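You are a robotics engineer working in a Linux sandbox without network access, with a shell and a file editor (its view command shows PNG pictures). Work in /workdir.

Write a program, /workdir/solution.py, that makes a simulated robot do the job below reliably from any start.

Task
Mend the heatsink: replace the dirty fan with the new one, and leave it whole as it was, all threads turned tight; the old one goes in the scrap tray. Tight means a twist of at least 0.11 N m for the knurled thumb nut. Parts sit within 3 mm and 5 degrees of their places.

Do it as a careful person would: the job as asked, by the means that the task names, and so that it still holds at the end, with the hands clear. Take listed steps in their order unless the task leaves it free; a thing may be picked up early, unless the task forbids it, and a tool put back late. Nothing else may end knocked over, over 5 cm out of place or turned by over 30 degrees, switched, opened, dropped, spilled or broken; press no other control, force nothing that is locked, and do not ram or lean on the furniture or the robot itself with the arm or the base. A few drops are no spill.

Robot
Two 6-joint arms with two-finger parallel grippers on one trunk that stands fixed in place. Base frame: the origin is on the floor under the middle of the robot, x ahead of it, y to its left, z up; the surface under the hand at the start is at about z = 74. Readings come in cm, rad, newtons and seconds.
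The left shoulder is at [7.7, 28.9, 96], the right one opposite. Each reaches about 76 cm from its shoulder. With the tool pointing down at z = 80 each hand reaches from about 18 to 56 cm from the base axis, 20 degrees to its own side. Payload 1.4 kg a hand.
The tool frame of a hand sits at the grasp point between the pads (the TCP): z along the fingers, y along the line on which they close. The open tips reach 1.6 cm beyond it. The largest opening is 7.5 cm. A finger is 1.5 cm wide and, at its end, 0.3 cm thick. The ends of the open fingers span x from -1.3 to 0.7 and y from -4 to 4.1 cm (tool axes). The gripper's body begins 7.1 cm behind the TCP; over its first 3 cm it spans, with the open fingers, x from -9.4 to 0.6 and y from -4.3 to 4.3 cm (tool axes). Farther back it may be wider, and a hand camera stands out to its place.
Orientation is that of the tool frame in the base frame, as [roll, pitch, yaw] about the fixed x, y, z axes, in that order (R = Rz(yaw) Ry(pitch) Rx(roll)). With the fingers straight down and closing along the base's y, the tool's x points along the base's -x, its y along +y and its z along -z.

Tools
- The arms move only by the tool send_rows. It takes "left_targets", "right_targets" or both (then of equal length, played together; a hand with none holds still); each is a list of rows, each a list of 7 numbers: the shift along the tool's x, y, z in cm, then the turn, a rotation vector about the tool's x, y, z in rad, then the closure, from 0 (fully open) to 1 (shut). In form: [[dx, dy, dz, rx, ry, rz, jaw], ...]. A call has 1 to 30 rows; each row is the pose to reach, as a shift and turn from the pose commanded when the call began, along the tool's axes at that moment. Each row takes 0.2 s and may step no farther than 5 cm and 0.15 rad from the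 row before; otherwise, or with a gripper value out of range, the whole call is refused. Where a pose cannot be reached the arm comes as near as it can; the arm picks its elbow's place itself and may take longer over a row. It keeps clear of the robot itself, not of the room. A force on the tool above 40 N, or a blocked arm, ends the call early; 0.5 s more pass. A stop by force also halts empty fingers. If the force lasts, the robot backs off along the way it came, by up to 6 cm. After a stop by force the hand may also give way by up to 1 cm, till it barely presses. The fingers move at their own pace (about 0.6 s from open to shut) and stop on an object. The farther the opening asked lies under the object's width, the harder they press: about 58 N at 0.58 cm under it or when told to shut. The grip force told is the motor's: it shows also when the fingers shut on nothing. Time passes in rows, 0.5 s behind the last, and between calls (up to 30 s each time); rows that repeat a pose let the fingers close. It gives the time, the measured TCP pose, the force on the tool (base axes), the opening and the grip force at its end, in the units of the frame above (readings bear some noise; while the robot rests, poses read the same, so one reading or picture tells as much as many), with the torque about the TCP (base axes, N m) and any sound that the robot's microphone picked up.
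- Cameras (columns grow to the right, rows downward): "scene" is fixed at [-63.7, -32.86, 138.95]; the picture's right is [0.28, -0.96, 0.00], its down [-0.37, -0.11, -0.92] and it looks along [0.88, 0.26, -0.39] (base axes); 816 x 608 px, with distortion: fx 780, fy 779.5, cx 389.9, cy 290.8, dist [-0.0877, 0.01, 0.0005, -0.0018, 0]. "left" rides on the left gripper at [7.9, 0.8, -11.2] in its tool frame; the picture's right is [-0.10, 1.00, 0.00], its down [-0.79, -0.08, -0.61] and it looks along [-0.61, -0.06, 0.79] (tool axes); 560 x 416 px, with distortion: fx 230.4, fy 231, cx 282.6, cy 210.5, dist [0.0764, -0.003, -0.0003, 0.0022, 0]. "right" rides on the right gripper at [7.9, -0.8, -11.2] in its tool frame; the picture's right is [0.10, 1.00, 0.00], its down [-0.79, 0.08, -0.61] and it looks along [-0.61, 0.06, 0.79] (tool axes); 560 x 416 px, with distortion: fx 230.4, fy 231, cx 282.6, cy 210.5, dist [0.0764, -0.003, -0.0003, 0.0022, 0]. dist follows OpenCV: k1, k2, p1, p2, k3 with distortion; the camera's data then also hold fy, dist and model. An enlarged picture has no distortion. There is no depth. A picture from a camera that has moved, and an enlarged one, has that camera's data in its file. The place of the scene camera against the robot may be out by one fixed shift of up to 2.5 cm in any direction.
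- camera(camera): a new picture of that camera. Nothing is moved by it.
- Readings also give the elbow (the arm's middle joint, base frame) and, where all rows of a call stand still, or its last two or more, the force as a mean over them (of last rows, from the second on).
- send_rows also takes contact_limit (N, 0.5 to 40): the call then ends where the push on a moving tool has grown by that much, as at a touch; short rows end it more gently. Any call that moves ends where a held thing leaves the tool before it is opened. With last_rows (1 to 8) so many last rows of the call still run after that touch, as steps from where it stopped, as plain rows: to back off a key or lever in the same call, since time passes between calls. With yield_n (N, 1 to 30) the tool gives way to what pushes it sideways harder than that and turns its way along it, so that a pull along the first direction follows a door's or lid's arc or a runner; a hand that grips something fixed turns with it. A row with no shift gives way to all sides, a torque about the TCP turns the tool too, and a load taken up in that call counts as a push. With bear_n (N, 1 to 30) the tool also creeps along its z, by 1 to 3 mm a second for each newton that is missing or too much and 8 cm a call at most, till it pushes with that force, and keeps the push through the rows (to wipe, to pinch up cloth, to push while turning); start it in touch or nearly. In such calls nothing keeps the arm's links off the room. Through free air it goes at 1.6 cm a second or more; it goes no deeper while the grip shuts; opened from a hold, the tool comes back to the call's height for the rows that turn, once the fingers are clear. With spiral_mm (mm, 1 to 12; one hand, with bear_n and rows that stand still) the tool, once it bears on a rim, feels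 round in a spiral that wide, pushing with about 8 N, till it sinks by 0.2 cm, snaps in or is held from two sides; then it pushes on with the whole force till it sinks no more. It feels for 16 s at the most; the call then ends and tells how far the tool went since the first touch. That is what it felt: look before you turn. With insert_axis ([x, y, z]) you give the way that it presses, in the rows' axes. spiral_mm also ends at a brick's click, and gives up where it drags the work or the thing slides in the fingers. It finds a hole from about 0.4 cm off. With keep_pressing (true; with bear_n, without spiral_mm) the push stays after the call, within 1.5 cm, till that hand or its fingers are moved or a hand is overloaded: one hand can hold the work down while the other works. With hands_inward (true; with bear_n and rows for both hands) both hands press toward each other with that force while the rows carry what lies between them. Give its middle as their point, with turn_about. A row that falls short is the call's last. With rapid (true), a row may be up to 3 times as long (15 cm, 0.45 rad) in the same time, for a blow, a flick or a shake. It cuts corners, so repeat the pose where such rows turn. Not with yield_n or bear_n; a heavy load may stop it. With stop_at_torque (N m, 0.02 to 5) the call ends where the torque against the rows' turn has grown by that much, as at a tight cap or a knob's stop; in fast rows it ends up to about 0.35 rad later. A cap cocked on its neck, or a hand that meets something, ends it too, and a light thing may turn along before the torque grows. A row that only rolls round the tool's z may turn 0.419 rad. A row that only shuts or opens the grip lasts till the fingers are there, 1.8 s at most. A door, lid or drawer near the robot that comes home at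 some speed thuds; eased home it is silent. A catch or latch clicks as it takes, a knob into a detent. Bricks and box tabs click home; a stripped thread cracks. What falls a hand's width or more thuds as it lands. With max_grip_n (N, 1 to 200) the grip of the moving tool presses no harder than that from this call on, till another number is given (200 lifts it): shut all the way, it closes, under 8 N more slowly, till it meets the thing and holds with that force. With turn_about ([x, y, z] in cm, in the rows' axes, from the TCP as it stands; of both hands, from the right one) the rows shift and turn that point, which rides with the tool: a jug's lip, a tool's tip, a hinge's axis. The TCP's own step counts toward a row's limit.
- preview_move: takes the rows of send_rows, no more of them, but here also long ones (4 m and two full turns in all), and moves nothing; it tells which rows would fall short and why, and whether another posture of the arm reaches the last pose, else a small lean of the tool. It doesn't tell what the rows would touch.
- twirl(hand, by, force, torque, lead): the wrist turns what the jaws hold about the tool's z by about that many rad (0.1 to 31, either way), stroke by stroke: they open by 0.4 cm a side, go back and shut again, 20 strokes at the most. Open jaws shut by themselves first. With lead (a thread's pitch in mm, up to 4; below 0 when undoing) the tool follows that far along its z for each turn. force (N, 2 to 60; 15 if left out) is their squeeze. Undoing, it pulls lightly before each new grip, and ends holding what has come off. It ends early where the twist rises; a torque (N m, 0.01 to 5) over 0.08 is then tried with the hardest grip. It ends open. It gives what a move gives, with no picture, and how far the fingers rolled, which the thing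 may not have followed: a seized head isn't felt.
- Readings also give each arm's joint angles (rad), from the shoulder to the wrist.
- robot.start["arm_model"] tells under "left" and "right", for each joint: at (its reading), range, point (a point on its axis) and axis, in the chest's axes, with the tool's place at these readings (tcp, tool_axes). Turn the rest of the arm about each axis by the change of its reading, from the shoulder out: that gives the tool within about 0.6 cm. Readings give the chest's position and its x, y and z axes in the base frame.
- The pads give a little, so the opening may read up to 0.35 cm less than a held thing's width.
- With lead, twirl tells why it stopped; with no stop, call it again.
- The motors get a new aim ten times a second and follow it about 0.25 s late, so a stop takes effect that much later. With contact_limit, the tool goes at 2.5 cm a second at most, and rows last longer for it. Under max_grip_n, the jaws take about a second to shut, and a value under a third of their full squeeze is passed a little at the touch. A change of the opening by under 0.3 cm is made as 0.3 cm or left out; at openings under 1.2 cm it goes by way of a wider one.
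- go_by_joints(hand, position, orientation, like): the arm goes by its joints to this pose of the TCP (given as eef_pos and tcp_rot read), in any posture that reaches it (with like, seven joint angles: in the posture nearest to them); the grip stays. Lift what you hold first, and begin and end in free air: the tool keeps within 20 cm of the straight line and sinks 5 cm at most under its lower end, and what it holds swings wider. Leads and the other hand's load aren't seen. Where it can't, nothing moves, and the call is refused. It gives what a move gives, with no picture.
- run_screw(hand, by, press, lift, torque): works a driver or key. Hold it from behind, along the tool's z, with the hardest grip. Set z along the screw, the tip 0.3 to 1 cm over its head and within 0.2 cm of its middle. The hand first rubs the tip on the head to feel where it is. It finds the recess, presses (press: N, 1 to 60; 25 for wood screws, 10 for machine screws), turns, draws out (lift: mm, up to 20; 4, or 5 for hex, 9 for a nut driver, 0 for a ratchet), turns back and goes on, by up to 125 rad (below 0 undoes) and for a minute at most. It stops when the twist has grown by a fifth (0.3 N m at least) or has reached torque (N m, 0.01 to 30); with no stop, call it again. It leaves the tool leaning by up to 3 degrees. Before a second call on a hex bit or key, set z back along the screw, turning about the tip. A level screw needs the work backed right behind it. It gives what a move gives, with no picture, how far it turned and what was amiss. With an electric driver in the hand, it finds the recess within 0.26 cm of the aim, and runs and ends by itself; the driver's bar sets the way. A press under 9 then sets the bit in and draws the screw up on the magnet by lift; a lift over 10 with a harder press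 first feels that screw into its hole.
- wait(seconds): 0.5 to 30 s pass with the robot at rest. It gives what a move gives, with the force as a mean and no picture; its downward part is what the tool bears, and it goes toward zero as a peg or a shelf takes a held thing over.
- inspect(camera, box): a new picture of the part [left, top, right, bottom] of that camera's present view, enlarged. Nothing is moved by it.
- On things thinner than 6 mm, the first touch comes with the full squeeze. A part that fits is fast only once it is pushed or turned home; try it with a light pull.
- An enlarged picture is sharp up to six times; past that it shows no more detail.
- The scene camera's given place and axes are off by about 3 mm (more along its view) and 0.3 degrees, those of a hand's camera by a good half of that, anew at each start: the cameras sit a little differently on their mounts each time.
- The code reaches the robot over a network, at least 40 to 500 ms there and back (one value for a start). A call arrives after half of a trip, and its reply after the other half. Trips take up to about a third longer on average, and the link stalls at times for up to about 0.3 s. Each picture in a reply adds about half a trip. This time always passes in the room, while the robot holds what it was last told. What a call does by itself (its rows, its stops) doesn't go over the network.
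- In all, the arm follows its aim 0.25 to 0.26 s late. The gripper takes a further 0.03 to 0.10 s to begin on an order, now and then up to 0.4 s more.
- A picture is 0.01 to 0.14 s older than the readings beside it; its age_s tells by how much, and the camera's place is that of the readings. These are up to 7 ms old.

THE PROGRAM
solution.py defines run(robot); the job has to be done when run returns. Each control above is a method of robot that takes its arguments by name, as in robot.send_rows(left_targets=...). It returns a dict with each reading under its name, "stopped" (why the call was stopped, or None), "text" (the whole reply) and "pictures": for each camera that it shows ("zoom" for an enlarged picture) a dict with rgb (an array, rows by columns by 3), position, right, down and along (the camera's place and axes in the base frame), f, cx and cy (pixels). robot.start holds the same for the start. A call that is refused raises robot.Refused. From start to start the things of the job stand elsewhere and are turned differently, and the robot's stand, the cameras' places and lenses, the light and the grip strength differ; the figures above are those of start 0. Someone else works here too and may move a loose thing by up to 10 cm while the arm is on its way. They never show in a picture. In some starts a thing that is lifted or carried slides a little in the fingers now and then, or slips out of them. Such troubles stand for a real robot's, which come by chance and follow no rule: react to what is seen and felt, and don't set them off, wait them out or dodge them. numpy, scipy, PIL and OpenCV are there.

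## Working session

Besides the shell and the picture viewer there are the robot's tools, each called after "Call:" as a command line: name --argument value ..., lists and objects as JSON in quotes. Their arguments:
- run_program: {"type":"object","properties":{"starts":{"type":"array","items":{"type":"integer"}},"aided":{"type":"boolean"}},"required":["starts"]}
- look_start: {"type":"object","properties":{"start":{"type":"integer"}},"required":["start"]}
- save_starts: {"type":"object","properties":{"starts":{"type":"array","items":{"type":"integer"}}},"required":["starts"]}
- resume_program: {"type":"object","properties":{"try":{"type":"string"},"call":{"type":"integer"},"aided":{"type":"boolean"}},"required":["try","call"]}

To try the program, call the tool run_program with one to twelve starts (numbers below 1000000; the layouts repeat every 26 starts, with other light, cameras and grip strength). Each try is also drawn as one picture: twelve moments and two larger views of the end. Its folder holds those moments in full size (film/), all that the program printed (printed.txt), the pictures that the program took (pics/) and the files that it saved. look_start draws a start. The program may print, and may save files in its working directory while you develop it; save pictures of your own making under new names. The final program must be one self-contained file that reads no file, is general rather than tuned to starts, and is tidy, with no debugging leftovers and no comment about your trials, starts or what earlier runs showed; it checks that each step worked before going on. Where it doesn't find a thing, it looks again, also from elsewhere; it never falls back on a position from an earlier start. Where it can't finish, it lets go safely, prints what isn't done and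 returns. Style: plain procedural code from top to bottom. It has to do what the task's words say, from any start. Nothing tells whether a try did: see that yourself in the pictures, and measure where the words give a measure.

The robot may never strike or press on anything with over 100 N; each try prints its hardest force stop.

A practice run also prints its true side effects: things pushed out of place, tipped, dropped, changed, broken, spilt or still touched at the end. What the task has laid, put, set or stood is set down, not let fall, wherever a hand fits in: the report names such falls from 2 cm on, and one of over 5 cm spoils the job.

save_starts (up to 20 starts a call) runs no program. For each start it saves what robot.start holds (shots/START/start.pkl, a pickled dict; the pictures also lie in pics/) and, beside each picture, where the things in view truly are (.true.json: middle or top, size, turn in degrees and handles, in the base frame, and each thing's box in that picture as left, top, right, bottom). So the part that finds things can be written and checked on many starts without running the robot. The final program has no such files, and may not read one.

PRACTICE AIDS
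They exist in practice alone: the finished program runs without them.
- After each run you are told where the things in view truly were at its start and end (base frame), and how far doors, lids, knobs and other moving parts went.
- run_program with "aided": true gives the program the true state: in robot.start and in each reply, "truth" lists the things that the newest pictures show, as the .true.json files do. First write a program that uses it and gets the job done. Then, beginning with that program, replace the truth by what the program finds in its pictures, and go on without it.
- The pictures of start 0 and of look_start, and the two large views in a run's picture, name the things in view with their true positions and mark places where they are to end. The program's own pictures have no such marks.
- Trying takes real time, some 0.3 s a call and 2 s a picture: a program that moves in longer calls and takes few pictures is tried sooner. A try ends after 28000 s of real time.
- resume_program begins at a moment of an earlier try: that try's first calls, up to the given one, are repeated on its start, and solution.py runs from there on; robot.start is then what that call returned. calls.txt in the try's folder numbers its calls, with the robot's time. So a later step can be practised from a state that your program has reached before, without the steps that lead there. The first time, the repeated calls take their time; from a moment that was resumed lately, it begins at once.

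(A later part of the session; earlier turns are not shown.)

View /workdir/m1.png

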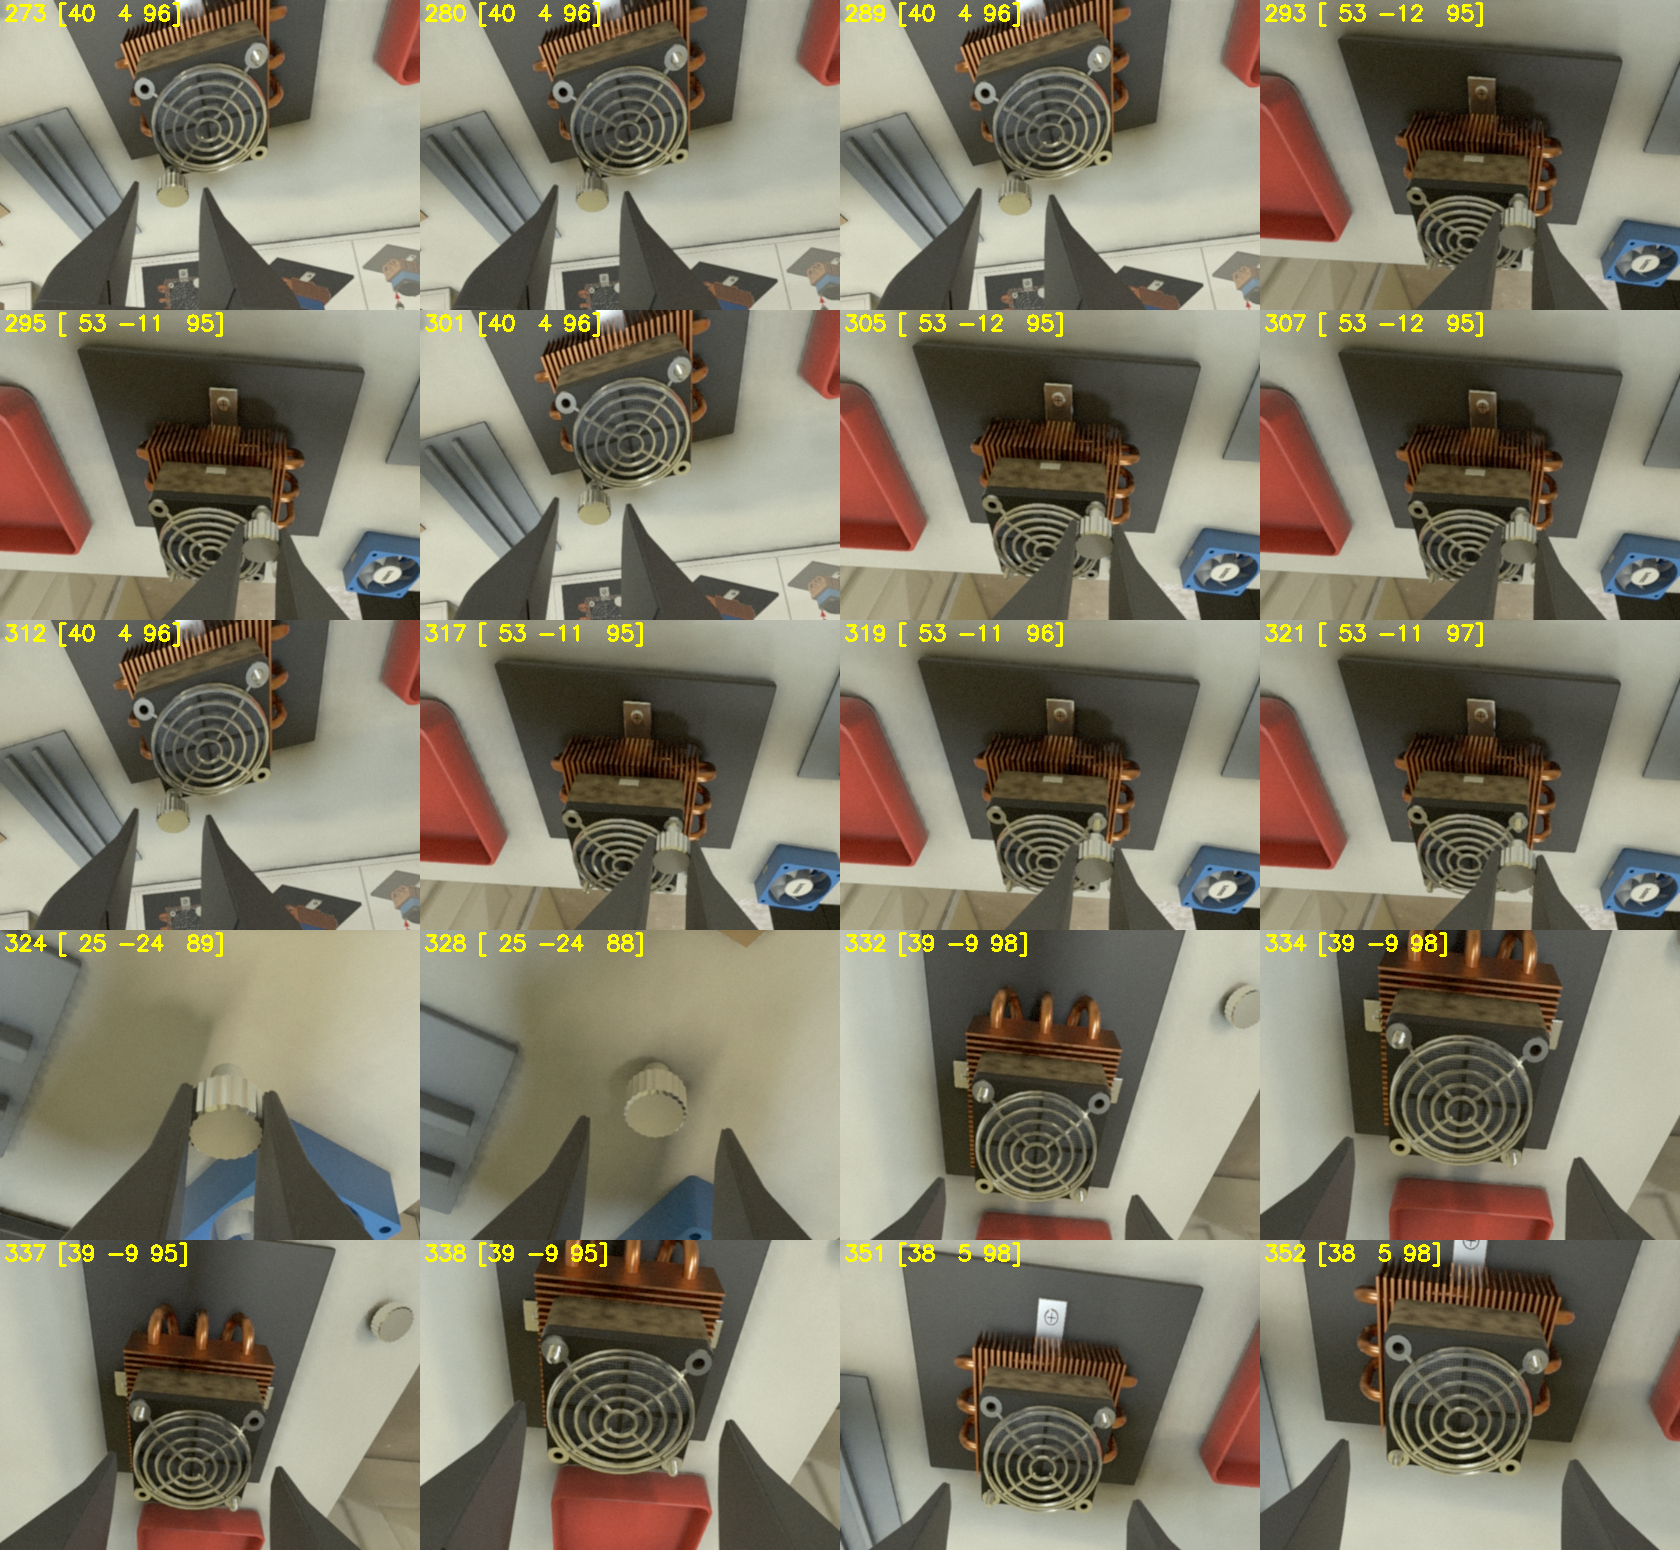

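Call:
run_program --starts '[362,363,364,365,366,367,368,369,370,371]'

```text
start 362: the program ran to its end; ended at 1394 s after 733 calls; force stops 0; side effects: none; picture: runs/071_start362/film.png
truly, at the start (base frame, cm): new fan middle [25.3, -19.1, 75.2], turned -67.0 degrees; dust filter middle [41.7, -12.0, 82.6], turned -135.0 degrees; wire guard middle [41.7, -12.0, 83.4], turned -135.0 degrees; knurled thumb nut middle [41.7, -8.5, 84.1], turned -135.0 degrees; knurled thumb nut middle [41.7, -15.6, 84.1], turned -135.0 degrees; dirty fan middle [41.7, -12.0, 81.0], turned -135.0 degrees; cool scrap top [53.4, 2.5, 74.4], turned -135.0 degrees; ribbed parts rest middle [37.1, -30.1, 74.6], turned -135.0 degrees; brown parts box lid flap middle [24.0, -34.6, 74.1], turned to 0.0 degrees (shut 90.0, open 0.0); copper heatsink middle [41.7, -12.0, 78.9], turned -135.0 degrees; brown parts box lid middle [17.5, -41.2, 74.1], turned to 0.0 degrees (shut 90.0, open 0.0); brown parts box right lid wing middle [25.3, -48.5, 74.1], turned to 0.0 degrees (shut 90.0, open 0.0); scrap tray middle [53.4, 2.5, 75.7], turned -135.0 degrees; brown parts box right back ear middle [18.9, -56.4, 74.1], turned to 0.0 degrees (shut 90.0, open 0.0); leaflet middle [68.2, -34.9, 87.3], turned -129.0 degrees
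truly, at the end (base frame, cm): new fan middle [41.7, -12.1, 81.0], turned -135.0 degrees; dust filter middle [41.7, -12.0, 82.6], turned -135.0 degrees; wire guard middle [41.7, -12.0, 83.4], turned -135.0 degrees; knurled thumb nut middle [41.7, -8.5, 84.1], turned 136.0 degrees; knurled thumb nut middle [41.7, -15.6, 84.1], turned -155.0 degrees; dirty fan middle [53.6, 2.3, 75.6], turned -135.0 degrees; cool scrap top [53.4, 2.5, 74.4], turned -135.0 degrees; brown parts box lid flap middle [24.0, -34.6, 74.1], turned to 0.0 degrees (shut 90.0, open 0.0); brown parts box lid middle [17.5, -41.2, 74.1], turned to 0.0 degrees (shut 90.0, open 0.0); brown parts box right lid wing middle [25.3, -48.5, 74.1], turned to 0.0 degrees (shut 90.0, open 0.0); ribbed parts rest middle [37.1, -30.1, 74.6], turned -135.0 degrees; brown parts box left lid wing middle [10.2, -33.4, 74.1], turned to 0.0 degrees (shut 90.0, open 0.0); brown parts box back wall middle [10.6, -48.0, 74.1], turned to -0.0 degrees (shut 90.0, open 0.0); brown parts box right back ear middle [18.9, -56.4, 74.1], turned to 0.0 degrees (shut 90.0, open 0.0); door middle [40.4, 68.7, 99.9], turned to 0.0 degrees (shut 0.0, open 100.0); door lever middle [60.9, 48.3, 102.1], turned to -0.0 degrees (shut 0.0, open 40.0)
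truly, parts that move: brown parts box lid flap turns from 90 (shut) to 0 (open) degrees: 0 at the start, 0 to 0 on the way, 0 at the end; brown parts box lid turns from 90 (shut) to 0 (open) degrees: 0 at the start, 0 to 0 on the way, 0 at the end; brown parts box right lid wing turns from 90 (shut) to 0 (open) degrees: 0 at the start, 0 to 0 on the way, 0 at the end; brown parts box right back ear turns from 90 (shut) to 0 (open) degrees: 0 at the start, 0 to 0 on the way, 0 at the end; brown parts box left lid wing turns from 90 (shut) to 0 (open) degrees: 0 at the start, 0 to 0 on the way, 0 at the end; brown parts box back wall turns from 90 (shut) to 0 (open) degrees: -0 at the start, -0 to -0 on the way, -0 at the end; door turns from 0 (shut) to 100 (open) degrees: 0 at the start, 0 to 0 on the way, 0 at the end; door lever turns from 0 (shut) to 40 (open) degrees: -0 at the start, -0 to -0 on the way, -0 at the end
Trying again: the fingers did not close well on the dirty fan
Trying again: the heatsink has moved
Trying again: the heatsink has moved
Trying again: the heatsink has moved

start 363: the program ran to its end; ended at 1580 s after 805 calls; force stops 0; side effects: none; picture: runs/071_start363/film.png
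truly, at the start (base frame, cm): new fan middle [20.6, -14.1, 75.2], turned 1.0 degrees; dust filter middle [41.7, -4.9, 82.6], turned -135.0 degrees; wire guard middle [41.7, -4.9, 83.4], turned -135.0 degrees; knurled thumb nut middle [41.7, -1.4, 84.1], turned -135.0 degrees; knurled thumb nut middle [41.7, -8.5, 84.1], turned -135.0 degrees; dirty fan middle [41.7, -4.9, 81.0], turned -135.0 degrees; cool scrap top [53.4, 9.6, 74.4], turned -135.0 degrees; copper heatsink middle [41.7, -4.9, 78.9], turned -135.0 degrees; ribbed parts rest middle [37.1, -23.0, 74.6], turned -135.0 degrees; brown parts box lid flap middle [24.0, -27.6, 74.1], turned to 0.0 degrees (shut 90.0, open 0.0); brown parts box left lid wing middle [10.2, -26.4, 74.1], turned to 0.0 degrees (shut 90.0, open 0.0); brown parts box lid middle [17.5, -34.1, 74.1], turned to 0.0 degrees (shut 90.0, open 0.0); scrap tray middle [53.4, 9.6, 75.7], turned -135.0 degrees; brown parts box right lid wing middle [25.3, -41.4, 74.1], turned to 0.0 degrees (shut 90.0, open 0.0); brown parts box back wall middle [10.7, -41.0, 74.1], turned to -0.0 degrees (shut 90.0, open 0.0); leaflet middle [67.2, -29.1, 87.3], turned -136.0 degrees
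truly, at the end (base frame, cm): new fan middle [41.7, -5.0, 81.0], turned -135.0 degrees; dust filter middle [41.7, -4.9, 82.6], turned -135.0 degrees; wire guard middle [41.6, -5.0, 83.4], turned -135.0 degrees; knurled thumb nut middle [41.7, -1.4, 84.1], turned 81.0 degrees; knurled thumb nut middle [41.7, -8.5, 84.1], turned -154.0 degrees; dirty fan middle [53.3, 9.6, 75.6], turned -135.0 degrees; cool scrap top [53.4, 9.6, 74.4], turned -135.0 degrees; brown parts box right lid wing middle [25.3, -41.4, 74.1], turned to 0.0 degrees (shut 90.0, open 0.0); brown parts box lid middle [17.5, -34.1, 74.1], turned to 0.0 degrees (shut 90.0, open 0.0); brown parts box lid flap middle [24.0, -27.6, 74.1], turned to 0.0 degrees (shut 90.0, open 0.0); brown parts box right back ear middle [18.9, -49.3, 74.1], turned to 0.0 degrees (shut 90.0, open 0.0); brown parts box back wall middle [10.7, -41.0, 74.1], turned to -0.0 degrees (shut 90.0, open 0.0); ribbed parts rest middle [37.1, -23.0, 74.6], turned -135.0 degrees; brown parts box left lid wing middle [10.2, -26.4, 74.1], turned to 0.0 degrees (shut 90.0, open 0.0); brown parts box right side middle [11.7, -56.5, 74.1], turned to 0.0 degrees (shut 90.0, open 0.0); brown parts box middle [3.4, -48.2, 74.1], turned -45.0 degrees
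truly, parts that move: brown parts box lid flap turns from 90 (shut) to 0 (open) degrees: 0 at the start, 0 to 0 on the way, 0 at the end; brown parts box left lid wing turns from 90 (shut) to 0 (open) degrees: 0 at the start, 0 to 0 on the way, 0 at the end; brown parts box lid turns from 90 (shut) to 0 (open) degrees: 0 at the start, 0 to 0 on the way, 0 at the end; brown parts box right lid wing turns from 90 (shut) to 0 (open) degrees: 0 at the start, 0 to 0 on the way, 0 at the end; brown parts box back wall turns from 90 (shut) to 0 (open) degrees: -0 at the start, -0 to -0 on the way, -0 at the end; brown parts box right back ear turns from 90 (shut) to 0 (open) degrees: 0 at the start, 0 to 0 on the way, 0 at the end; door turns from 0 (shut) to 100 (open) degrees: 0 at the start, 0 to 0 on the way, 0 at the end; door lever turns from 0 (shut) to 40 (open) degrees: -0 at the start, -0 to -0 on the way, -0 at the end

start 364: the program ran to its end; ended at 1557 s after 788 calls; force stops 0; side effects: none; picture: runs/071_start364/film.png
truly, at the start (base frame, cm): new fan middle [20.5, -9.7, 75.2], turned -87.0 degrees; dust filter middle [38.2, -1.4, 82.6], turned -135.0 degrees; wire guard middle [38.2, -1.4, 83.4], turned -135.0 degrees; knurled thumb nut middle [38.2, 2.1, 84.1], turned -135.0 degrees; knurled thumb nut middle [38.2, -4.9, 84.1], turned -135.0 degrees; dirty fan middle [38.2, -1.4, 81.0], turned -135.0 degrees; cool scrap top [49.8, 13.1, 74.4], turned -135.0 degrees; ribbed parts rest middle [33.6, -19.4, 74.6], turned -135.0 degrees; copper heatsink middle [38.2, -1.4, 78.9], turned -135.0 degrees; brown parts box lid flap middle [20.5, -24.0, 74.1], turned to 0.0 degrees (shut 90.0, open 0.0); scrap tray middle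 [49.8, 13.1, 75.7], turned -135.0 degrees; brown parts box lid middle [14.0, -30.6, 74.1], turned to 0.0 degrees (shut 90.0, open 0.0); brown parts box right lid wing middle [21.7, -37.9, 74.1], turned to 0.0 degrees (shut 90.0, open 0.0); leaflet middle [58.7, -33.9, 87.3], turned -141.0 degrees; brown parts box right back ear middle [15.4, -45.7, 74.1], turned to 0.0 degrees (shut 90.0, open 0.0)
truly, at the end (base frame, cm): new fan middle [38.2, -1.5, 81.0], turned -135.0 degrees; dust filter middle [38.2, -1.4, 82.6], turned -135.0 degrees; wire guard middle [38.2, -1.4, 83.4], turned -135.0 degrees; knurled thumb nut middle [38.2, 2.1, 84.1], turned 166.0 degrees; knurled thumb nut middle [38.2, -4.9, 84.1], turned -138.0 degrees; dirty fan middle [49.5, 13.4, 75.6], turned -135.0 degrees; cool scrap top [49.8, 13.1, 74.4], turned -135.0 degrees; brown parts box right lid wing middle [21.7, -37.9, 74.1], turned to 0.0 degrees (shut 90.0, open 0.0); brown parts box lid flap middle [20.5, -24.0, 74.1], turned to 0.0 degrees (shut 90.0, open 0.0); brown parts box right back ear middle [15.4, -45.7, 74.1], turned to 0.0 degrees (shut 90.0, open 0.0); brown parts box lid middle [14.0, -30.6, 74.1], turned to 0.0 degrees (shut 90.0, open 0.0); ribbed parts rest middle [33.6, -19.4, 74.6], turned -135.0 degrees; leaflet middle [58.7, -33.9, 87.3], turned -141.0 degrees; leaflet middle [23.6, -68.1, 87.3], turned -135.0 degrees; door lever middle [57.3, 58.9, 102.1], turned to -0.0 degrees (shut 0.0, open 40.0); brown parts box right side middle [8.2, -53.0, 74.1], turned to 0.0 degrees (shut 90.0, open 0.0)
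truly, parts that move: brown parts box lid flap turns from 90 (shut) to 0 (open) degrees: 0 at the start, 0 to 0 on the way, 0 at the end; brown parts box lid turns from 90 (shut) to 0 (open) degrees: 0 at the start, 0 to 0 on the way, 0 at the end; brown parts box right lid wing turns from 90 (shut) to 0 (open) degrees: 0 at the start, 0 to 0 on the way, 0 at the end; brown parts box right back ear turns from 90 (shut) to 0 (open) degrees: 0 at the start, 0 to 0 on the way, 0 at the end; door lever turns from 0 (shut) to 40 (open) degrees: -0 at the start, -0 to -0 on the way, -0 at the end; door turns from 0 (shut) to 100 (open) degrees: 0 at the start, 0 to 0 on the way, 0 at the end; brown parts box back wall turns from 90 (shut) to 0 (open) degrees: -0 at the start, -0 to -0 on the way, -0 at the end; brown parts box left lid wing turns from 90 (shut) to 0 (open) degrees: 0 at the start, 0 to 0 on the way, 0 at the end
Trying again: the second nut has not taken the thread
Trying again: the second nut has not taken the thread

start 365: the program ran to its end; ended at 1471 s after 760 calls; force stops 0; side effects: none; picture: runs/071_start365/film.png
truly, at the start (base frame, cm): new fan middle [29.9, 1.9, 75.2], turned 8.0 degrees; dust filter middle [48.8, 9.2, 82.6], turned -135.0 degrees; wire guard middle [48.8, 9.2, 83.4], turned -135.0 degrees; knurled thumb nut middle [48.8, 12.7, 84.1], turned -135.0 degrees; knurled thumb nut middle [48.8, 5.7, 84.1], turned -135.0 degrees; dirty fan middle [48.8, 9.2, 81.0], turned -135.0 degrees; cool scrap top [60.5, 23.7, 74.4], turned -135.0 degrees; brown parts box lid flap middle [31.1, -13.4, 74.1], turned to 0.0 degrees (shut 90.0, open 0.0); brown parts box left lid wing middle [17.3, -12.2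, 74.1], turned to 0.0 degrees (shut 90.0, open 0.0); brown parts box lid middle [24.6, -20.0, 74.1], turned to 0.0 degrees (shut 90.0, open 0.0); copper heatsink middle [48.8, 9.2, 78.9], turned -135.0 degrees; ribbed parts rest middle [44.2, -8.8, 74.6], turned -135.0 degrees; brown parts box right lid wing middle [32.3, -27.3, 74.1], turned to 0.0 degrees (shut 90.0, open 0.0); brown parts box back wall middle [17.7, -26.8, 74.1], turned to -0.0 degrees (shut 90.0, open 0.0); scrap tray middle [60.5, 23.7, 75.7], turned -135.0 degrees; brown parts box right back ear middle [26.0, -35.1, 74.1], turned to 0.0 degrees (shut 90.0, open 0.0)
truly, at the end (base frame, cm): new fan middle [48.7, 9.2, 81.0], turned -135.0 degrees; dust filter middle [48.7, 9.2, 82.6], turned -135.0 degrees; wire guard middle [48.7, 9.3, 83.4], turned -135.0 degrees; knurled thumb nut middle [48.8, 12.7, 84.1], turned 161.0 degrees; knurled thumb nut middle [48.8, 5.7, 84.1], turned -148.0 degrees; dirty fan middle [60.4, 23.5, 75.6], turned -135.0 degrees; cool scrap top [60.5, 23.7, 74.4], turned -135.0 degrees; brown parts box right back ear middle [26.0, -35.1, 74.1], turned to 0.0 degrees (shut 90.0, open 0.0); leaflet middle [34.2, -57.5, 87.3], turned -135.0 degrees; brown parts box right lid wing middle [32.3, -27.3, 74.1], turned to 0.0 degrees (shut 90.0, open 0.0); brown parts box right side middle [18.8, -42.3, 74.1], turned to 0.0 degrees (shut 90.0, open 0.0); brown parts box back wall middle [17.7, -26.8, 74.1], turned to -0.0 degrees (shut 90.0, open 0.0); brown parts box lid middle [24.6, -20.0, 74.1], turned to 0.0 degrees (shut 90.0, open 0.0); brown parts box middle [10.5, -34.1, 74.1], turned -45.0 degrees; brown parts box right front ear middle [11.5, -49.6, 74.1], turned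 to -0.0 degrees (shut 90.0, open 0.0); brown parts box lid flap middle [31.1, -13.4, 74.1], turned to 0.0 degrees (shut 90.0, open 0.0)
truly, parts that move: brown parts box lid flap turns from 90 (shut) to 0 (open) degrees: 0 at the start, 0 to 0 on the way, 0 at the end; brown parts box left lid wing turns from 90 (shut) to 0 (open) degrees: 0 at the start, 0 to 0 on the way, 0 at the end; brown parts box lid turns from 90 (shut) to 0 (open) degrees: 0 at the start, 0 to 0 on the way, 0 at the end; brown parts box right lid wing turns from 90 (shut) to 0 (open) degrees: 0 at the start, 0 to 0 on the way, 0 at the end; brown parts box back wall turns from 90 (shut) to 0 (open) degrees: -0 at the start, -0 to -0 on the way, -0 at the end; brown parts box right back ear turns from 90 (shut) to 0 (open) degrees: 0 at the start, 0 to 0 on the way, 0 at the end; brown parts box right side turns from 90 (shut) to 0 (open) degrees: 0 at the start, 0 to 0 on the way, 0 at the end; brown parts box right front ear turns from 90 (shut) to 0 (open) degrees: -0 at the start, -0 to -0 on the way, -0 at the end

start 366: the program ran to its end; ended at 1772 s after 981 calls; force stops 0; side effects: none; picture: runs/071_start366/film.png
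truly, at the start (base frame, cm): new fan middle [32.8, 0.5, 75.2], turned 69.0 degrees; dust filter middle [48.8, 9.2, 82.6], turned -135.0 degrees; wire guard middle [48.8, 9.2, 83.4], turned -135.0 degrees; knurled thumb nut middle [48.8, 12.7, 84.1], turned -135.0 degrees; knurled thumb nut middle [48.8, 5.7, 84.1], turned -135.0 degrees; dirty fan middle [48.8, 9.2, 81.0], turned -135.0 degrees; cool scrap top [60.5, 23.7, 74.4], turned -135.0 degrees; brown parts box lid flap middle [31.1, -13.4, 74.1], turned to 0.0 degrees (shut 90.0, open 0.0); brown parts box left lid wing middle [17.3, -12.2, 74.1], turned to 0.0 degrees (shut 90.0, open 0.0); brown parts box lid middle [24.6, -20.0, 74.1], turned to 0.0 degrees (shut 90.0, open 0.0); ribbed parts rest middle [44.2, -8.8, 74.6], turned -135.0 degrees; brown parts box right lid wing middle [32.3, -27.3, 74.1], turned to 0.0 degrees (shut 90.0, open 0.0); brown parts box back wall middle [17.7, -26.8, 74.1], turned to -0.0 degrees (shut 90.0, open 0.0); copper heatsink middle [48.8, 9.2, 78.9], turned -135.0 degrees; brown parts box right back ear middle [26.0, -35.1, 74.1], turned to 0.0 degrees (shut 90.0, open 0.0); brown parts box middle [10.5, -34.1, 74.1], turned -45.0 degrees
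truly, at the end (base frame, cm): new fan middle [46.2, 7.8, 81.0], turned -97.0 degrees; dust filter middle [46.2, 7.8, 82.6], turned -97.0 degrees; wire guard middle [46.1, 7.8, 83.4], turned -97.0 degrees; knurled thumb nut middle [43.9, 10.6, 84.1], turned -100.0 degrees; knurled thumb nut middle [48.3, 5.1, 84.1], turned -114.0 degrees; dirty fan middle [60.5, 23.6, 75.6], turned -135.0 degrees; cool scrap top [60.5, 23.7, 74.4], turned -135.0 degrees; brown parts box right back ear middle [26.0, -35.1, 74.1], turned to 0.0 degrees (shut 90.0, open 0.0); leaflet middle [34.2, -57.5, 87.3], turned -135.0 degrees; brown parts box right side middle [18.8, -42.3, 74.1], turned to 0.0 degrees (shut 90.0, open 0.0); brown parts box right lid wing middle [32.3, -27.3, 74.1], turned to 0.0 degrees (shut 90.0, open 0.0); brown parts box back wall middle [17.7, -26.8, 74.1], turned to -0.0 degrees (shut 90.0, open 0.0); brown parts box middle [10.5, -34.1, 74.1], turned -45.0 degrees; brown parts box lid middle [24.6, -20.0, 74.1], turned to 0.0 degrees (shut 90.0, open 0.0); brown parts box lid flap middle [31.1, -13.4, 74.1], turned to 0.0 degrees (shut 90.0, open 0.0); brown parts box left lid wing middle [17.3, -12.2, 74.1], turned to 0.0 degrees (shut 90.0, open 0.0)
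truly, parts that move: brown parts box lid flap turns from 90 (shut) to 0 (open) degrees: 0 at the start, 0 to 0 on the way, 0 at the end; brown parts box left lid wing turns from 90 (shut) to 0 (open) degrees: 0 at the start, 0 to 0 on the way, 0 at the end; brown parts box lid turns from 90 (shut) to 0 (open) degrees: 0 at the start, 0 to 0 on the way, 0 at the end; brown parts box right lid wing turns from 90 (shut) to 0 (open) degrees: 0 at the start, 0 to 0 on the way, 0 at the end; brown parts box back wall turns from 90 (shut) to 0 (open) degrees: -0 at the start, -0 to -0 on the way, -0 at the end; brown parts box right back ear turns from 90 (shut) to 0 (open) degrees: 0 at the start, 0 to 0 on the way, 0 at the end; brown parts box right side turns from 90 (shut) to 0 (open) degrees: 0 at the start, 0 to 0 on the way, 0 at the end
Trying again: the heatsink is not where it was
Trying again: stopped in row 6 (left hand): the held thing left the tool; the commanded pose is now the measured one
Trying again: the new fan is not where it was

start 367: the program ran to its end; ended at 1536 s after 712 calls; force stops 0; side effects: none; picture: runs/071_start367/film.png
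truly, at the start (base frame, cm): new fan middle [22.9, -13.7, 75.2], turned 98.0 degrees; dust filter middle [41.7, -4.9, 82.6], turned -135.0 degrees; wire guard middle [41.7, -4.9, 83.4], turned -135.0 degrees; knurled thumb nut middle [41.7, -1.4, 84.1], turned -135.0 degrees; knurled thumb nut middle [41.7, -8.5, 84.1], turned -135.0 degrees; dirty fan middle [41.7, -4.9, 81.0], turned -135.0 degrees; cool scrap top [53.4, 9.5, 74.4], turned -135.0 degrees; copper heatsink middle [41.7, -4.9, 78.9], turned -135.0 degrees; ribbed parts rest middle [37.1, -23.0, 74.6], turned -135.0 degrees; brown parts box lid flap middle [24.0, -27.6, 74.1], turned to 0.0 degrees (shut 90.0, open 0.0); brown parts box lid middle [17.5, -34.1, 74.1], turned to 0.0 degrees (shut 90.0, open 0.0); brown parts box left lid wing middle [10.2, -26.4, 74.1], turned to 0.0 degrees (shut 90.0, open 0.0); scrap tray middle [53.4, 9.5, 75.7], turned -135.0 degrees; brown parts box right lid wing middle [25.3, -41.4, 74.1], turned to 0.0 degrees (shut 90.0, open 0.0); brown parts box back wall middle [10.6, -41.0, 74.1], turned to -0.0 degrees (shut 90.0, open 0.0); brown parts box right back ear middle [18.9, -49.3, 74.1], turned to 0.0 degrees (shut 90.0, open 0.0)
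truly, at the end (base frame, cm): new fan middle [41.7, -5.0, 81.0], turned -135.0 degrees; dust filter middle [41.8, -4.9, 82.6], turned -135.0 degrees; wire guard middle [41.8, -4.9, 83.4], turned -135.0 degrees; knurled thumb nut middle [41.7, -1.4, 84.1], turned -141.0 degrees; knurled thumb nut middle [41.7, -8.5, 84.1], turned 92.0 degrees; dirty fan middle [53.1, 9.8, 75.6], turned -135.0 degrees; cool scrap top [53.4, 9.5, 74.4], turned -135.0 degrees; brown parts box right lid wing middle [25.3, -41.4, 74.1], turned to 0.0 degrees (shut 90.0, open 0.0); brown parts box lid flap middle [24.0, -27.6, 74.1], turned to 0.0 degrees (shut 90.0, open 0.0); brown parts box lid middle [17.5, -34.1, 74.1], turned to 0.0 degrees (shut 90.0, open 0.0); brown parts box right back ear middle [18.9, -49.3, 74.1], turned to 0.0 degrees (shut 90.0, open 0.0); ribbed parts rest middle [37.1, -23.0, 74.6], turned -135.0 degrees; brown parts box back wall middle [10.6, -41.0, 74.1], turned to -0.0 degrees (shut 90.0, open 0.0); brown parts box left lid wing middle [10.2, -26.4, 74.1], turned to 0.0 degrees (shut 90.0, open 0.0); brown parts box right side middle [11.7, -56.5, 74.1], turned to 0.0 degrees (shut 90.0, open 0.0); brown parts box middle [3.4, -48.2, 74.1], turned -45.0 degrees
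truly, parts that move: brown parts box lid flap turns from 90 (shut) to 0 (open) degrees: 0 at the start, 0 to 0 on the way, 0 at the end; brown parts box lid turns from 90 (shut) to 0 (open) degrees: 0 at the start, 0 to 0 on the way, 0 at the end; brown parts box left lid wing turns from 90 (shut) to 0 (open) degrees: 0 at the start, 0 to 0 on the way, 0 at the end; brown parts box right lid wing turns from 90 (shut) to 0 (open) degrees: 0 at the start, 0 to 0 on the way, 0 at the end; brown parts box back wall turns from 90 (shut) to 0 (open) degrees: -0 at the start, -0 to -0 on the way, -0 at the end; brown parts box right back ear turns from 90 (shut) to 0 (open) degrees: 0 at the start, 0 to 0 on the way, 0 at the end; door turns from 0 (shut) to 100 (open) degrees: 0 at the start, 0 to 0 on the way, 0 at the end; door lever turns from 0 (shut) to 40 (open) degrees: -0 at the start, -0 to -0 on the way, -0 at the end

start 368: the program ran to its end; ended at 1451 s after 809 calls; force stops 0; side effects: none; picture: runs/071_start368/film.png
truly, at the start (base frame, cm): new fan middle [29.0, -19.4, 75.2], turned -148.0 degrees; dust filter middle [48.8, -12.0, 82.6], turned -135.0 degrees; wire guard middle [48.8, -12.0, 83.4], turned -135.0 degrees; knurled thumb nut middle [48.8, -8.5, 84.1], turned -135.0 degrees; knurled thumb nut middle [48.8, -15.6, 84.1], turned -135.0 degrees; dirty fan middle [48.8, -12.0, 81.0], turned -135.0 degrees; cool scrap top [60.5, 2.5, 74.4], turned -135.0 degrees; brown parts box lid flap middle [31.1, -34.6, 74.1], turned to 0.0 degrees (shut 90.0, open 0.0); ribbed parts rest middle [44.2, -30.1, 74.6], turned -135.0 degrees; brown parts box left lid wing middle [17.3, -33.4, 74.1], turned to 0.0 degrees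 (shut 90.0, open 0.0); brown parts box lid middle [24.6, -41.2, 74.1], turned to 0.0 degrees (shut 90.0, open 0.0); copper heatsink middle [48.8, -12.0, 78.9], turned -135.0 degrees; brown parts box right lid wing middle [32.3, -48.5, 74.1], turned to 0.0 degrees (shut 90.0, open 0.0); brown parts box back wall middle [17.7, -48.0, 74.1], turned to -0.0 degrees (shut 90.0, open 0.0); scrap tray middle [60.5, 2.5, 75.7], turned -135.0 degrees; brown parts box right back ear middle [26.0, -56.4, 74.1], turned to 0.0 degrees (shut 90.0, open 0.0)
truly, at the end (base frame, cm): new fan middle [48.8, -12.1, 81.0], turned -135.0 degrees; dust filter middle [48.8, -12.0, 82.6], turned -135.0 degrees; wire guard middle [48.8, -12.0, 83.4], turned -135.0 degrees; knurled thumb nut middle [48.7, -8.5, 84.1], turned -158.0 degrees; knurled thumb nut middle [48.8, -15.6, 84.1], turned -153.0 degrees; dirty fan middle [60.5, 2.3, 75.6], turned -135.0 degrees; cool scrap top [60.5, 2.5, 74.4], turned -135.0 degrees; brown parts box lid flap middle [31.1, -34.6, 74.1], turned to 0.0 degrees (shut 90.0, open 0.0); brown parts box lid middle [24.6, -41.2, 74.1], turned to 0.0 degrees (shut 90.0, open 0.0); brown parts box left lid wing middle [17.3, -33.4, 74.1], turned to 0.0 degrees (shut 90.0, open 0.0); brown parts box right lid wing middle [32.3, -48.5, 74.1], turned to 0.0 degrees (shut 90.0, open 0.0); brown parts box back wall middle [17.7, -48.0, 74.1], turned to -0.0 degrees (shut 90.0, open 0.0); ribbed parts rest middle [44.2, -30.1, 74.6], turned -135.0 degrees; brown parts box right back ear middle [26.0, -56.4, 74.1], turned to 0.0 degrees (shut 90.0, open 0.0); brown parts box middle [10.5, -55.3, 74.1], turned -45.0 degrees; door middle [47.5, 68.7, 99.9], turned to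 0.0 degrees (shut 0.0, open 100.0)
truly, parts that move: brown parts box lid flap turns from 90 (shut) to 0 (open) degrees: 0 at the start, 0 to 0 on the way, 0 at the end; brown parts box left lid wing turns from 90 (shut) to 0 (open) degrees: 0 at the start, 0 to 0 on the way, 0 at the end; brown parts box lid turns from 90 (shut) to 0 (open) degrees: 0 at the start, 0 to 0 on the way, 0 at the end; brown parts box right lid wing turns from 90 (shut) to 0 (open) degrees: 0 at the start, 0 to 0 on the way, 0 at the end; brown parts box back wall turns from 90 (shut) to 0 (open) degrees: -0 at the start, -0 to -0 on the way, -0 at the end; brown parts box right back ear turns from 90 (shut) to 0 (open) degrees: 0 at the start, 0 to 0 on the way, 0 at the end; door turns from 0 (shut) to 100 (open) degrees: 0 at the start, 0 to 0 on the way, 0 at the end; door lever turns from 0 (shut) to 40 (open) degrees: -0 at the start, -0 to -0 on the way, -0 at the end

start 369: the program ran to its end; ended at 1573 s after 911 calls; force stops 0; side effects: none; picture: runs/071_start369/film.png
truly, at the start (base frame, cm): new fan middle [29.7, -9.4, 75.2], turned -19.0 degrees; dust filter middle [45.3, -1.4, 82.6], turned -135.0 degrees; wire guard middle [45.3, -1.4, 83.4], turned -135.0 degrees; knurled thumb nut middle [45.3, 2.1, 84.1], turned -135.0 degrees; knurled thumb nut middle [45.3, -4.9, 84.1], turned -135.0 degrees; dirty fan middle [45.3, -1.4, 81.0], turned -135.0 degrees; cool scrap top [56.9, 13.1, 74.4], turned -135.0 degrees; copper heatsink middle [45.3, -1.4, 78.9], turned -135.0 degrees; brown parts box lid flap middle [27.6, -24.0, 74.1], turned to 0.0 degrees (shut 90.0, open 0.0); ribbed parts rest middle [40.7, -19.4, 74.6], turned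 -135.0 degrees; brown parts box left lid wing middle [13.7, -22.8, 74.1], turned to 0.0 degrees (shut 90.0, open 0.0); scrap tray middle [56.9, 13.1, 75.7], turned -135.0 degrees; brown parts box lid middle [21.0, -30.6, 74.1], turned to 0.0 degrees (shut 90.0, open 0.0); brown parts box right lid wing middle [28.8, -37.9, 74.1], turned to 0.0 degrees (shut 90.0, open 0.0); brown parts box back wall middle [14.2, -37.4, 74.1], turned to -0.0 degrees (shut 90.0, open 0.0)
truly, at the end (base frame, cm): new fan middle [45.3, -1.4, 81.0], turned -135.0 degrees; dust filter middle [45.2, -1.5, 82.6], turned -135.0 degrees; wire guard middle [45.2, -1.4, 83.4], turned -135.0 degrees; knurled thumb nut middle [45.3, 2.1, 84.1], turned 146.0 degrees; knurled thumb nut middle [45.3, -5.0, 84.1], turned 164.0 degrees; dirty fan middle [56.9, 13.3, 75.6], turned -135.0 degrees; cool scrap top [56.9, 13.1, 74.4], turned -135.0 degrees; brown parts box right lid wing middle [28.8, -37.9, 74.1], turned to 0.0 degrees (shut 90.0, open 0.0); brown parts box lid middle [21.0, -30.6, 74.1], turned to 0.0 degrees (shut 90.0, open 0.0); brown parts box right back ear middle [22.4, -45.7, 74.1], turned to 0.0 degrees (shut 90.0, open 0.0); brown parts box lid flap middle [27.6, -24.0, 74.1], turned to 0.0 degrees (shut 90.0, open 0.0); brown parts box back wall middle [14.2, -37.4, 74.1], turned to -0.0 degrees (shut 90.0, open 0.0); brown parts box left lid wing middle [13.7, -22.8, 74.1], turned to 0.0 degrees (shut 90.0, open 0.0); brown parts box right side middle [15.2, -53.0, 74.1], turned to 0.0 degrees (shut 90.0, open 0.0); ribbed parts rest middle [40.7, -19.4, 74.6], turned -135.0 degrees; brown parts box middle [7.0, -44.7, 74.1], turned -45.0 degrees
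truly, parts that move: brown parts box lid flap turns from 90 (shut) to 0 (open) degrees: 0 at the start, 0 to 0 on the way, 0 at the end; brown parts box left lid wing turns from 90 (shut) to 0 (open) degrees: 0 at the start, 0 to 0 on the way, 0 at the end; brown parts box lid turns from 90 (shut) to 0 (open) degrees: 0 at the start, 0 to 0 on the way, 0 at the end; brown parts box right lid wing turns from 90 (shut) to 0 (open) degrees: 0 at the start, 0 to 0 on the way, 0 at the end; brown parts box back wall turns from 90 (shut) to 0 (open) degrees: -0 at the start, -0 to -0 on the way, -0 at the end; brown parts box right back ear turns from 90 (shut) to 0 (open) degrees: 0 at the start, 0 to 0 on the way, 0 at the end; brown parts box right side turns from 90 (shut) to 0 (open) degrees: 0 at the start, 0 to 0 on the way, 0 at the end; door lever turns from 0 (shut) to 40 (open) degrees: -0 at the start, -0 to -0 on the way, -0 at the end

start 370: the program ran to its end; ended at 1624 s after 793 calls; force stops 0; side effects: none; picture: runs/071_start370/film.png
truly, at the start (base frame, cm): new fan middle [23.5, -5.9, 75.2], turned -145.0 degrees; dust filter middle [38.2, -1.4, 82.6], turned -135.0 degrees; wire guard middle [38.2, -1.4, 83.4], turned -135.0 degrees; knurled thumb nut middle [38.2, 2.1, 84.1], turned -135.0 degrees; knurled thumb nut middle [38.2, -4.9, 84.1], turned -135.0 degrees; dirty fan middle [38.2, -1.4, 81.0], turned -135.0 degrees; cool scrap top [49.9, 13.1, 74.4], turned -135.0 degrees; copper heatsink middle [38.2, -1.4, 78.9], turned -135.0 degrees; scrap tray middle [49.9, 13.1, 75.7], turned -135.0 degrees; ribbed parts rest middle [33.6, -19.4, 74.6], turned -135.0 degrees; brown parts box lid flap middle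 [20.5, -24.0, 74.1], turned to 0.0 degrees (shut 90.0, open 0.0); brown parts box lid middle [14.0, -30.6, 74.1], turned to 0.0 degrees (shut 90.0, open 0.0); brown parts box right lid wing middle [21.7, -37.9, 74.1], turned to 0.0 degrees (shut 90.0, open 0.0)
truly, at the end (base frame, cm): new fan middle [38.1, -1.4, 81.0], turned -135.0 degrees; dust filter middle [38.1, -1.4, 82.6], turned -135.0 degrees; wire guard middle [38.1, -1.4, 83.4], turned -135.0 degrees; knurled thumb nut middle [38.2, 2.1, 84.1], turned 135.0 degrees; knurled thumb nut middle [38.2, -5.0, 84.1], turned -134.0 degrees; dirty fan middle [49.6, 13.2, 75.6], turned -135.0 degrees; cool scrap top [49.9, 13.1, 74.4], turned -135.0 degrees; brown parts box right lid wing middle [21.7, -37.9, 74.1], turned to 0.0 degrees (shut 90.0, open 0.0); brown parts box right back ear middle [15.3, -45.7, 74.1], turned to 0.0 degrees (shut 90.0, open 0.0); brown parts box lid middle [14.0, -30.6, 74.1], turned to 0.0 degrees (shut 90.0, open 0.0); brown parts box lid flap middle [20.5, -24.0, 74.1], turned to 0.0 degrees (shut 90.0, open 0.0); ribbed parts rest middle [33.6, -19.4, 74.6], turned -135.0 degrees; brown parts box right side middle [8.2, -53.0, 74.1], turned to 0.0 degrees (shut 90.0, open 0.0); leaflet middle [23.6, -68.1, 87.3], turned -135.0 degrees; brown parts box middle [-0.1, -44.7, 74.1], turned -45.0 degrees; scrap tray middle [49.9, 13.1, 75.7], turned -135.0 degrees
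truly, parts that move: brown parts box lid flap turns from 90 (shut) to 0 (open) degrees: 0 at the start, 0 to 0 on the way, 0 at the end; brown parts box lid turns from 90 (shut) to 0 (open) degrees: 0 at the start, 0 to 0 on the way, 0 at the end; brown parts box right lid wing turns from 90 (shut) to 0 (open) degrees: 0 at the start, 0 to 0 on the way, 0 at the end; brown parts box left side turns from 90 (shut) to 0 (open) degrees: 0 at the start, 0 to 0 on the way, 0 at the end; brown parts box right back ear turns from 90 (shut) to 0 (open) degrees: 0 at the start, 0 to 0 on the way, 0 at the end; door turns from 0 (shut) to 100 (open) degrees: 0 at the start, 0 to 0 on the way, 0 at the end; door lever turns from 0 (shut) to 40 (open) degrees: -0 at the start, -0 to -0 on the way, -0 at the end; brown parts box right side turns from 90 (shut) to 0 (open) degrees: 0 at the start, 0 to 0 on the way, 0 at the end
Trying again: the fingers did not close well on the guard
Trying again: stopped in row 8 (right hand): the held thing left the tool; the commanded pose is now the measured one

start 371: the program ran to its end; ended at 1438 s after 780 calls; force stops 0; side effects: none; picture: runs/071_start371/film.png
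truly, at the start (base frame, cm): new fan middle [19.5, -11.9, 75.2], turned -116.0 degrees; dust filter middle [38.2, -1.4, 82.6], turned -135.0 degrees; wire guard middle [38.2, -1.4, 83.4], turned -135.0 degrees; knurled thumb nut middle [38.2, 2.1, 84.1], turned -135.0 degrees; knurled thumb nut middle [38.2, -4.9, 84.1], turned -135.0 degrees; dirty fan middle [38.2, -1.4, 81.0], turned -135.0 degrees; cool scrap top [49.8, 13.1, 74.4], turned -135.0 degrees; ribbed parts rest middle [33.6, -19.4, 74.6], turned -135.0 degrees; copper heatsink middle [38.2, -1.4, 78.9], turned -135.0 degrees; brown parts box lid flap middle [20.5, -24.0, 74.1], turned to 0.0 degrees (shut 90.0, open 0.0); brown parts box lid middle [14.0, -30.6, 74.1], turned to 0.0 degrees (shut 90.0, open 0.0); scrap tray middle [49.8, 13.1, 75.7], turned -135.0 degrees; brown parts box right lid wing middle [21.7, -37.9, 74.1], turned to 0.0 degrees (shut 90.0, open 0.0); leaflet middle [63.9, -25.7, 87.3], turned -131.0 degrees; brown parts box right back ear middle [15.4, -45.7, 74.1], turned to 0.0 degrees (shut 90.0, open 0.0)
truly, at the end (base frame, cm): new fan middle [38.3, -1.4, 81.0], turned -135.0 degrees; dust filter middle [38.3, -1.4, 82.6], turned -135.0 degrees; wire guard middle [38.2, -1.3, 83.4], turned -135.0 degrees; knurled thumb nut middle [38.2, 2.2, 84.1], turned -124.0 degrees; knurled thumb nut middle [38.2, -4.9, 84.1], turned -160.0 degrees; dirty fan middle [49.4, 13.4, 75.6], turned -135.0 degrees; cool scrap top [49.8, 13.1, 74.4], turned -135.0 degrees; brown parts box right lid wing middle [21.7, -37.9, 74.1], turned to 0.0 degrees (shut 90.0, open 0.0); brown parts box lid flap middle [20.5, -24.0, 74.1], turned to 0.0 degrees (shut 90.0, open 0.0); brown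 parts box lid middle [14.0, -30.6, 74.1], turned to 0.0 degrees (shut 90.0, open 0.0); brown parts box right back ear middle [15.4, -45.7, 74.1], turned to 0.0 degrees (shut 90.0, open 0.0); ribbed parts rest middle [33.6, -19.4, 74.6], turned -135.0 degrees; leaflet middle [23.6, -68.1, 87.3], turned -135.0 degrees; brown parts box right side middle [8.2, -53.0, 74.1], turned to 0.0 degrees (shut 90.0, open 0.0); door lever middle [57.3, 58.9, 102.1], turned to -0.0 degrees (shut 0.0, open 40.0); brown parts box middle [-0.1, -44.7, 74.1], turned -45.0 degrees
truly, parts that move: brown parts box lid flap turns from 90 (shut) to 0 (open) degrees: 0 at the start, 0 to 0 on the way, 0 at the end; brown parts box lid turns from 90 (shut) to 0 (open) degrees: 0 at the start, 0 to 0 on the way, 0 at the end; brown parts box right lid wing turns from 90 (shut) to 0 (open) degrees: 0 at the start, 0 to 0 on the way, 0 at the end; brown parts box right back ear turns from 90 (shut) to 0 (open) degrees: 0 at the start, 0 to 0 on the way, 0 at the end; brown parts box right side turns from 90 (shut) to 0 (open) degrees: 0 at the start, 0 to 0 on the way, 0 at the end; door lever turns from 0 (shut) to 40 (open) degrees: -0 at the start, -0 to -0 on the way, -0 at the end; door turns from 0 (shut) to 100 (open) degrees: 0 at the start, 0 to 0 on the way, 0 at the end; brown parts box back wall turns from 90 (shut) to 0 (open) degrees: -0 at the start, -0 to -0 on the way, -0 at the end
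Trying again: stopped in row 19 (right hand): the held thing left the tool; the commanded pose is now the measured one
Trying again: stopped in row 22 (right hand): the held thing left the tool; the commanded pose is now the measured one
```

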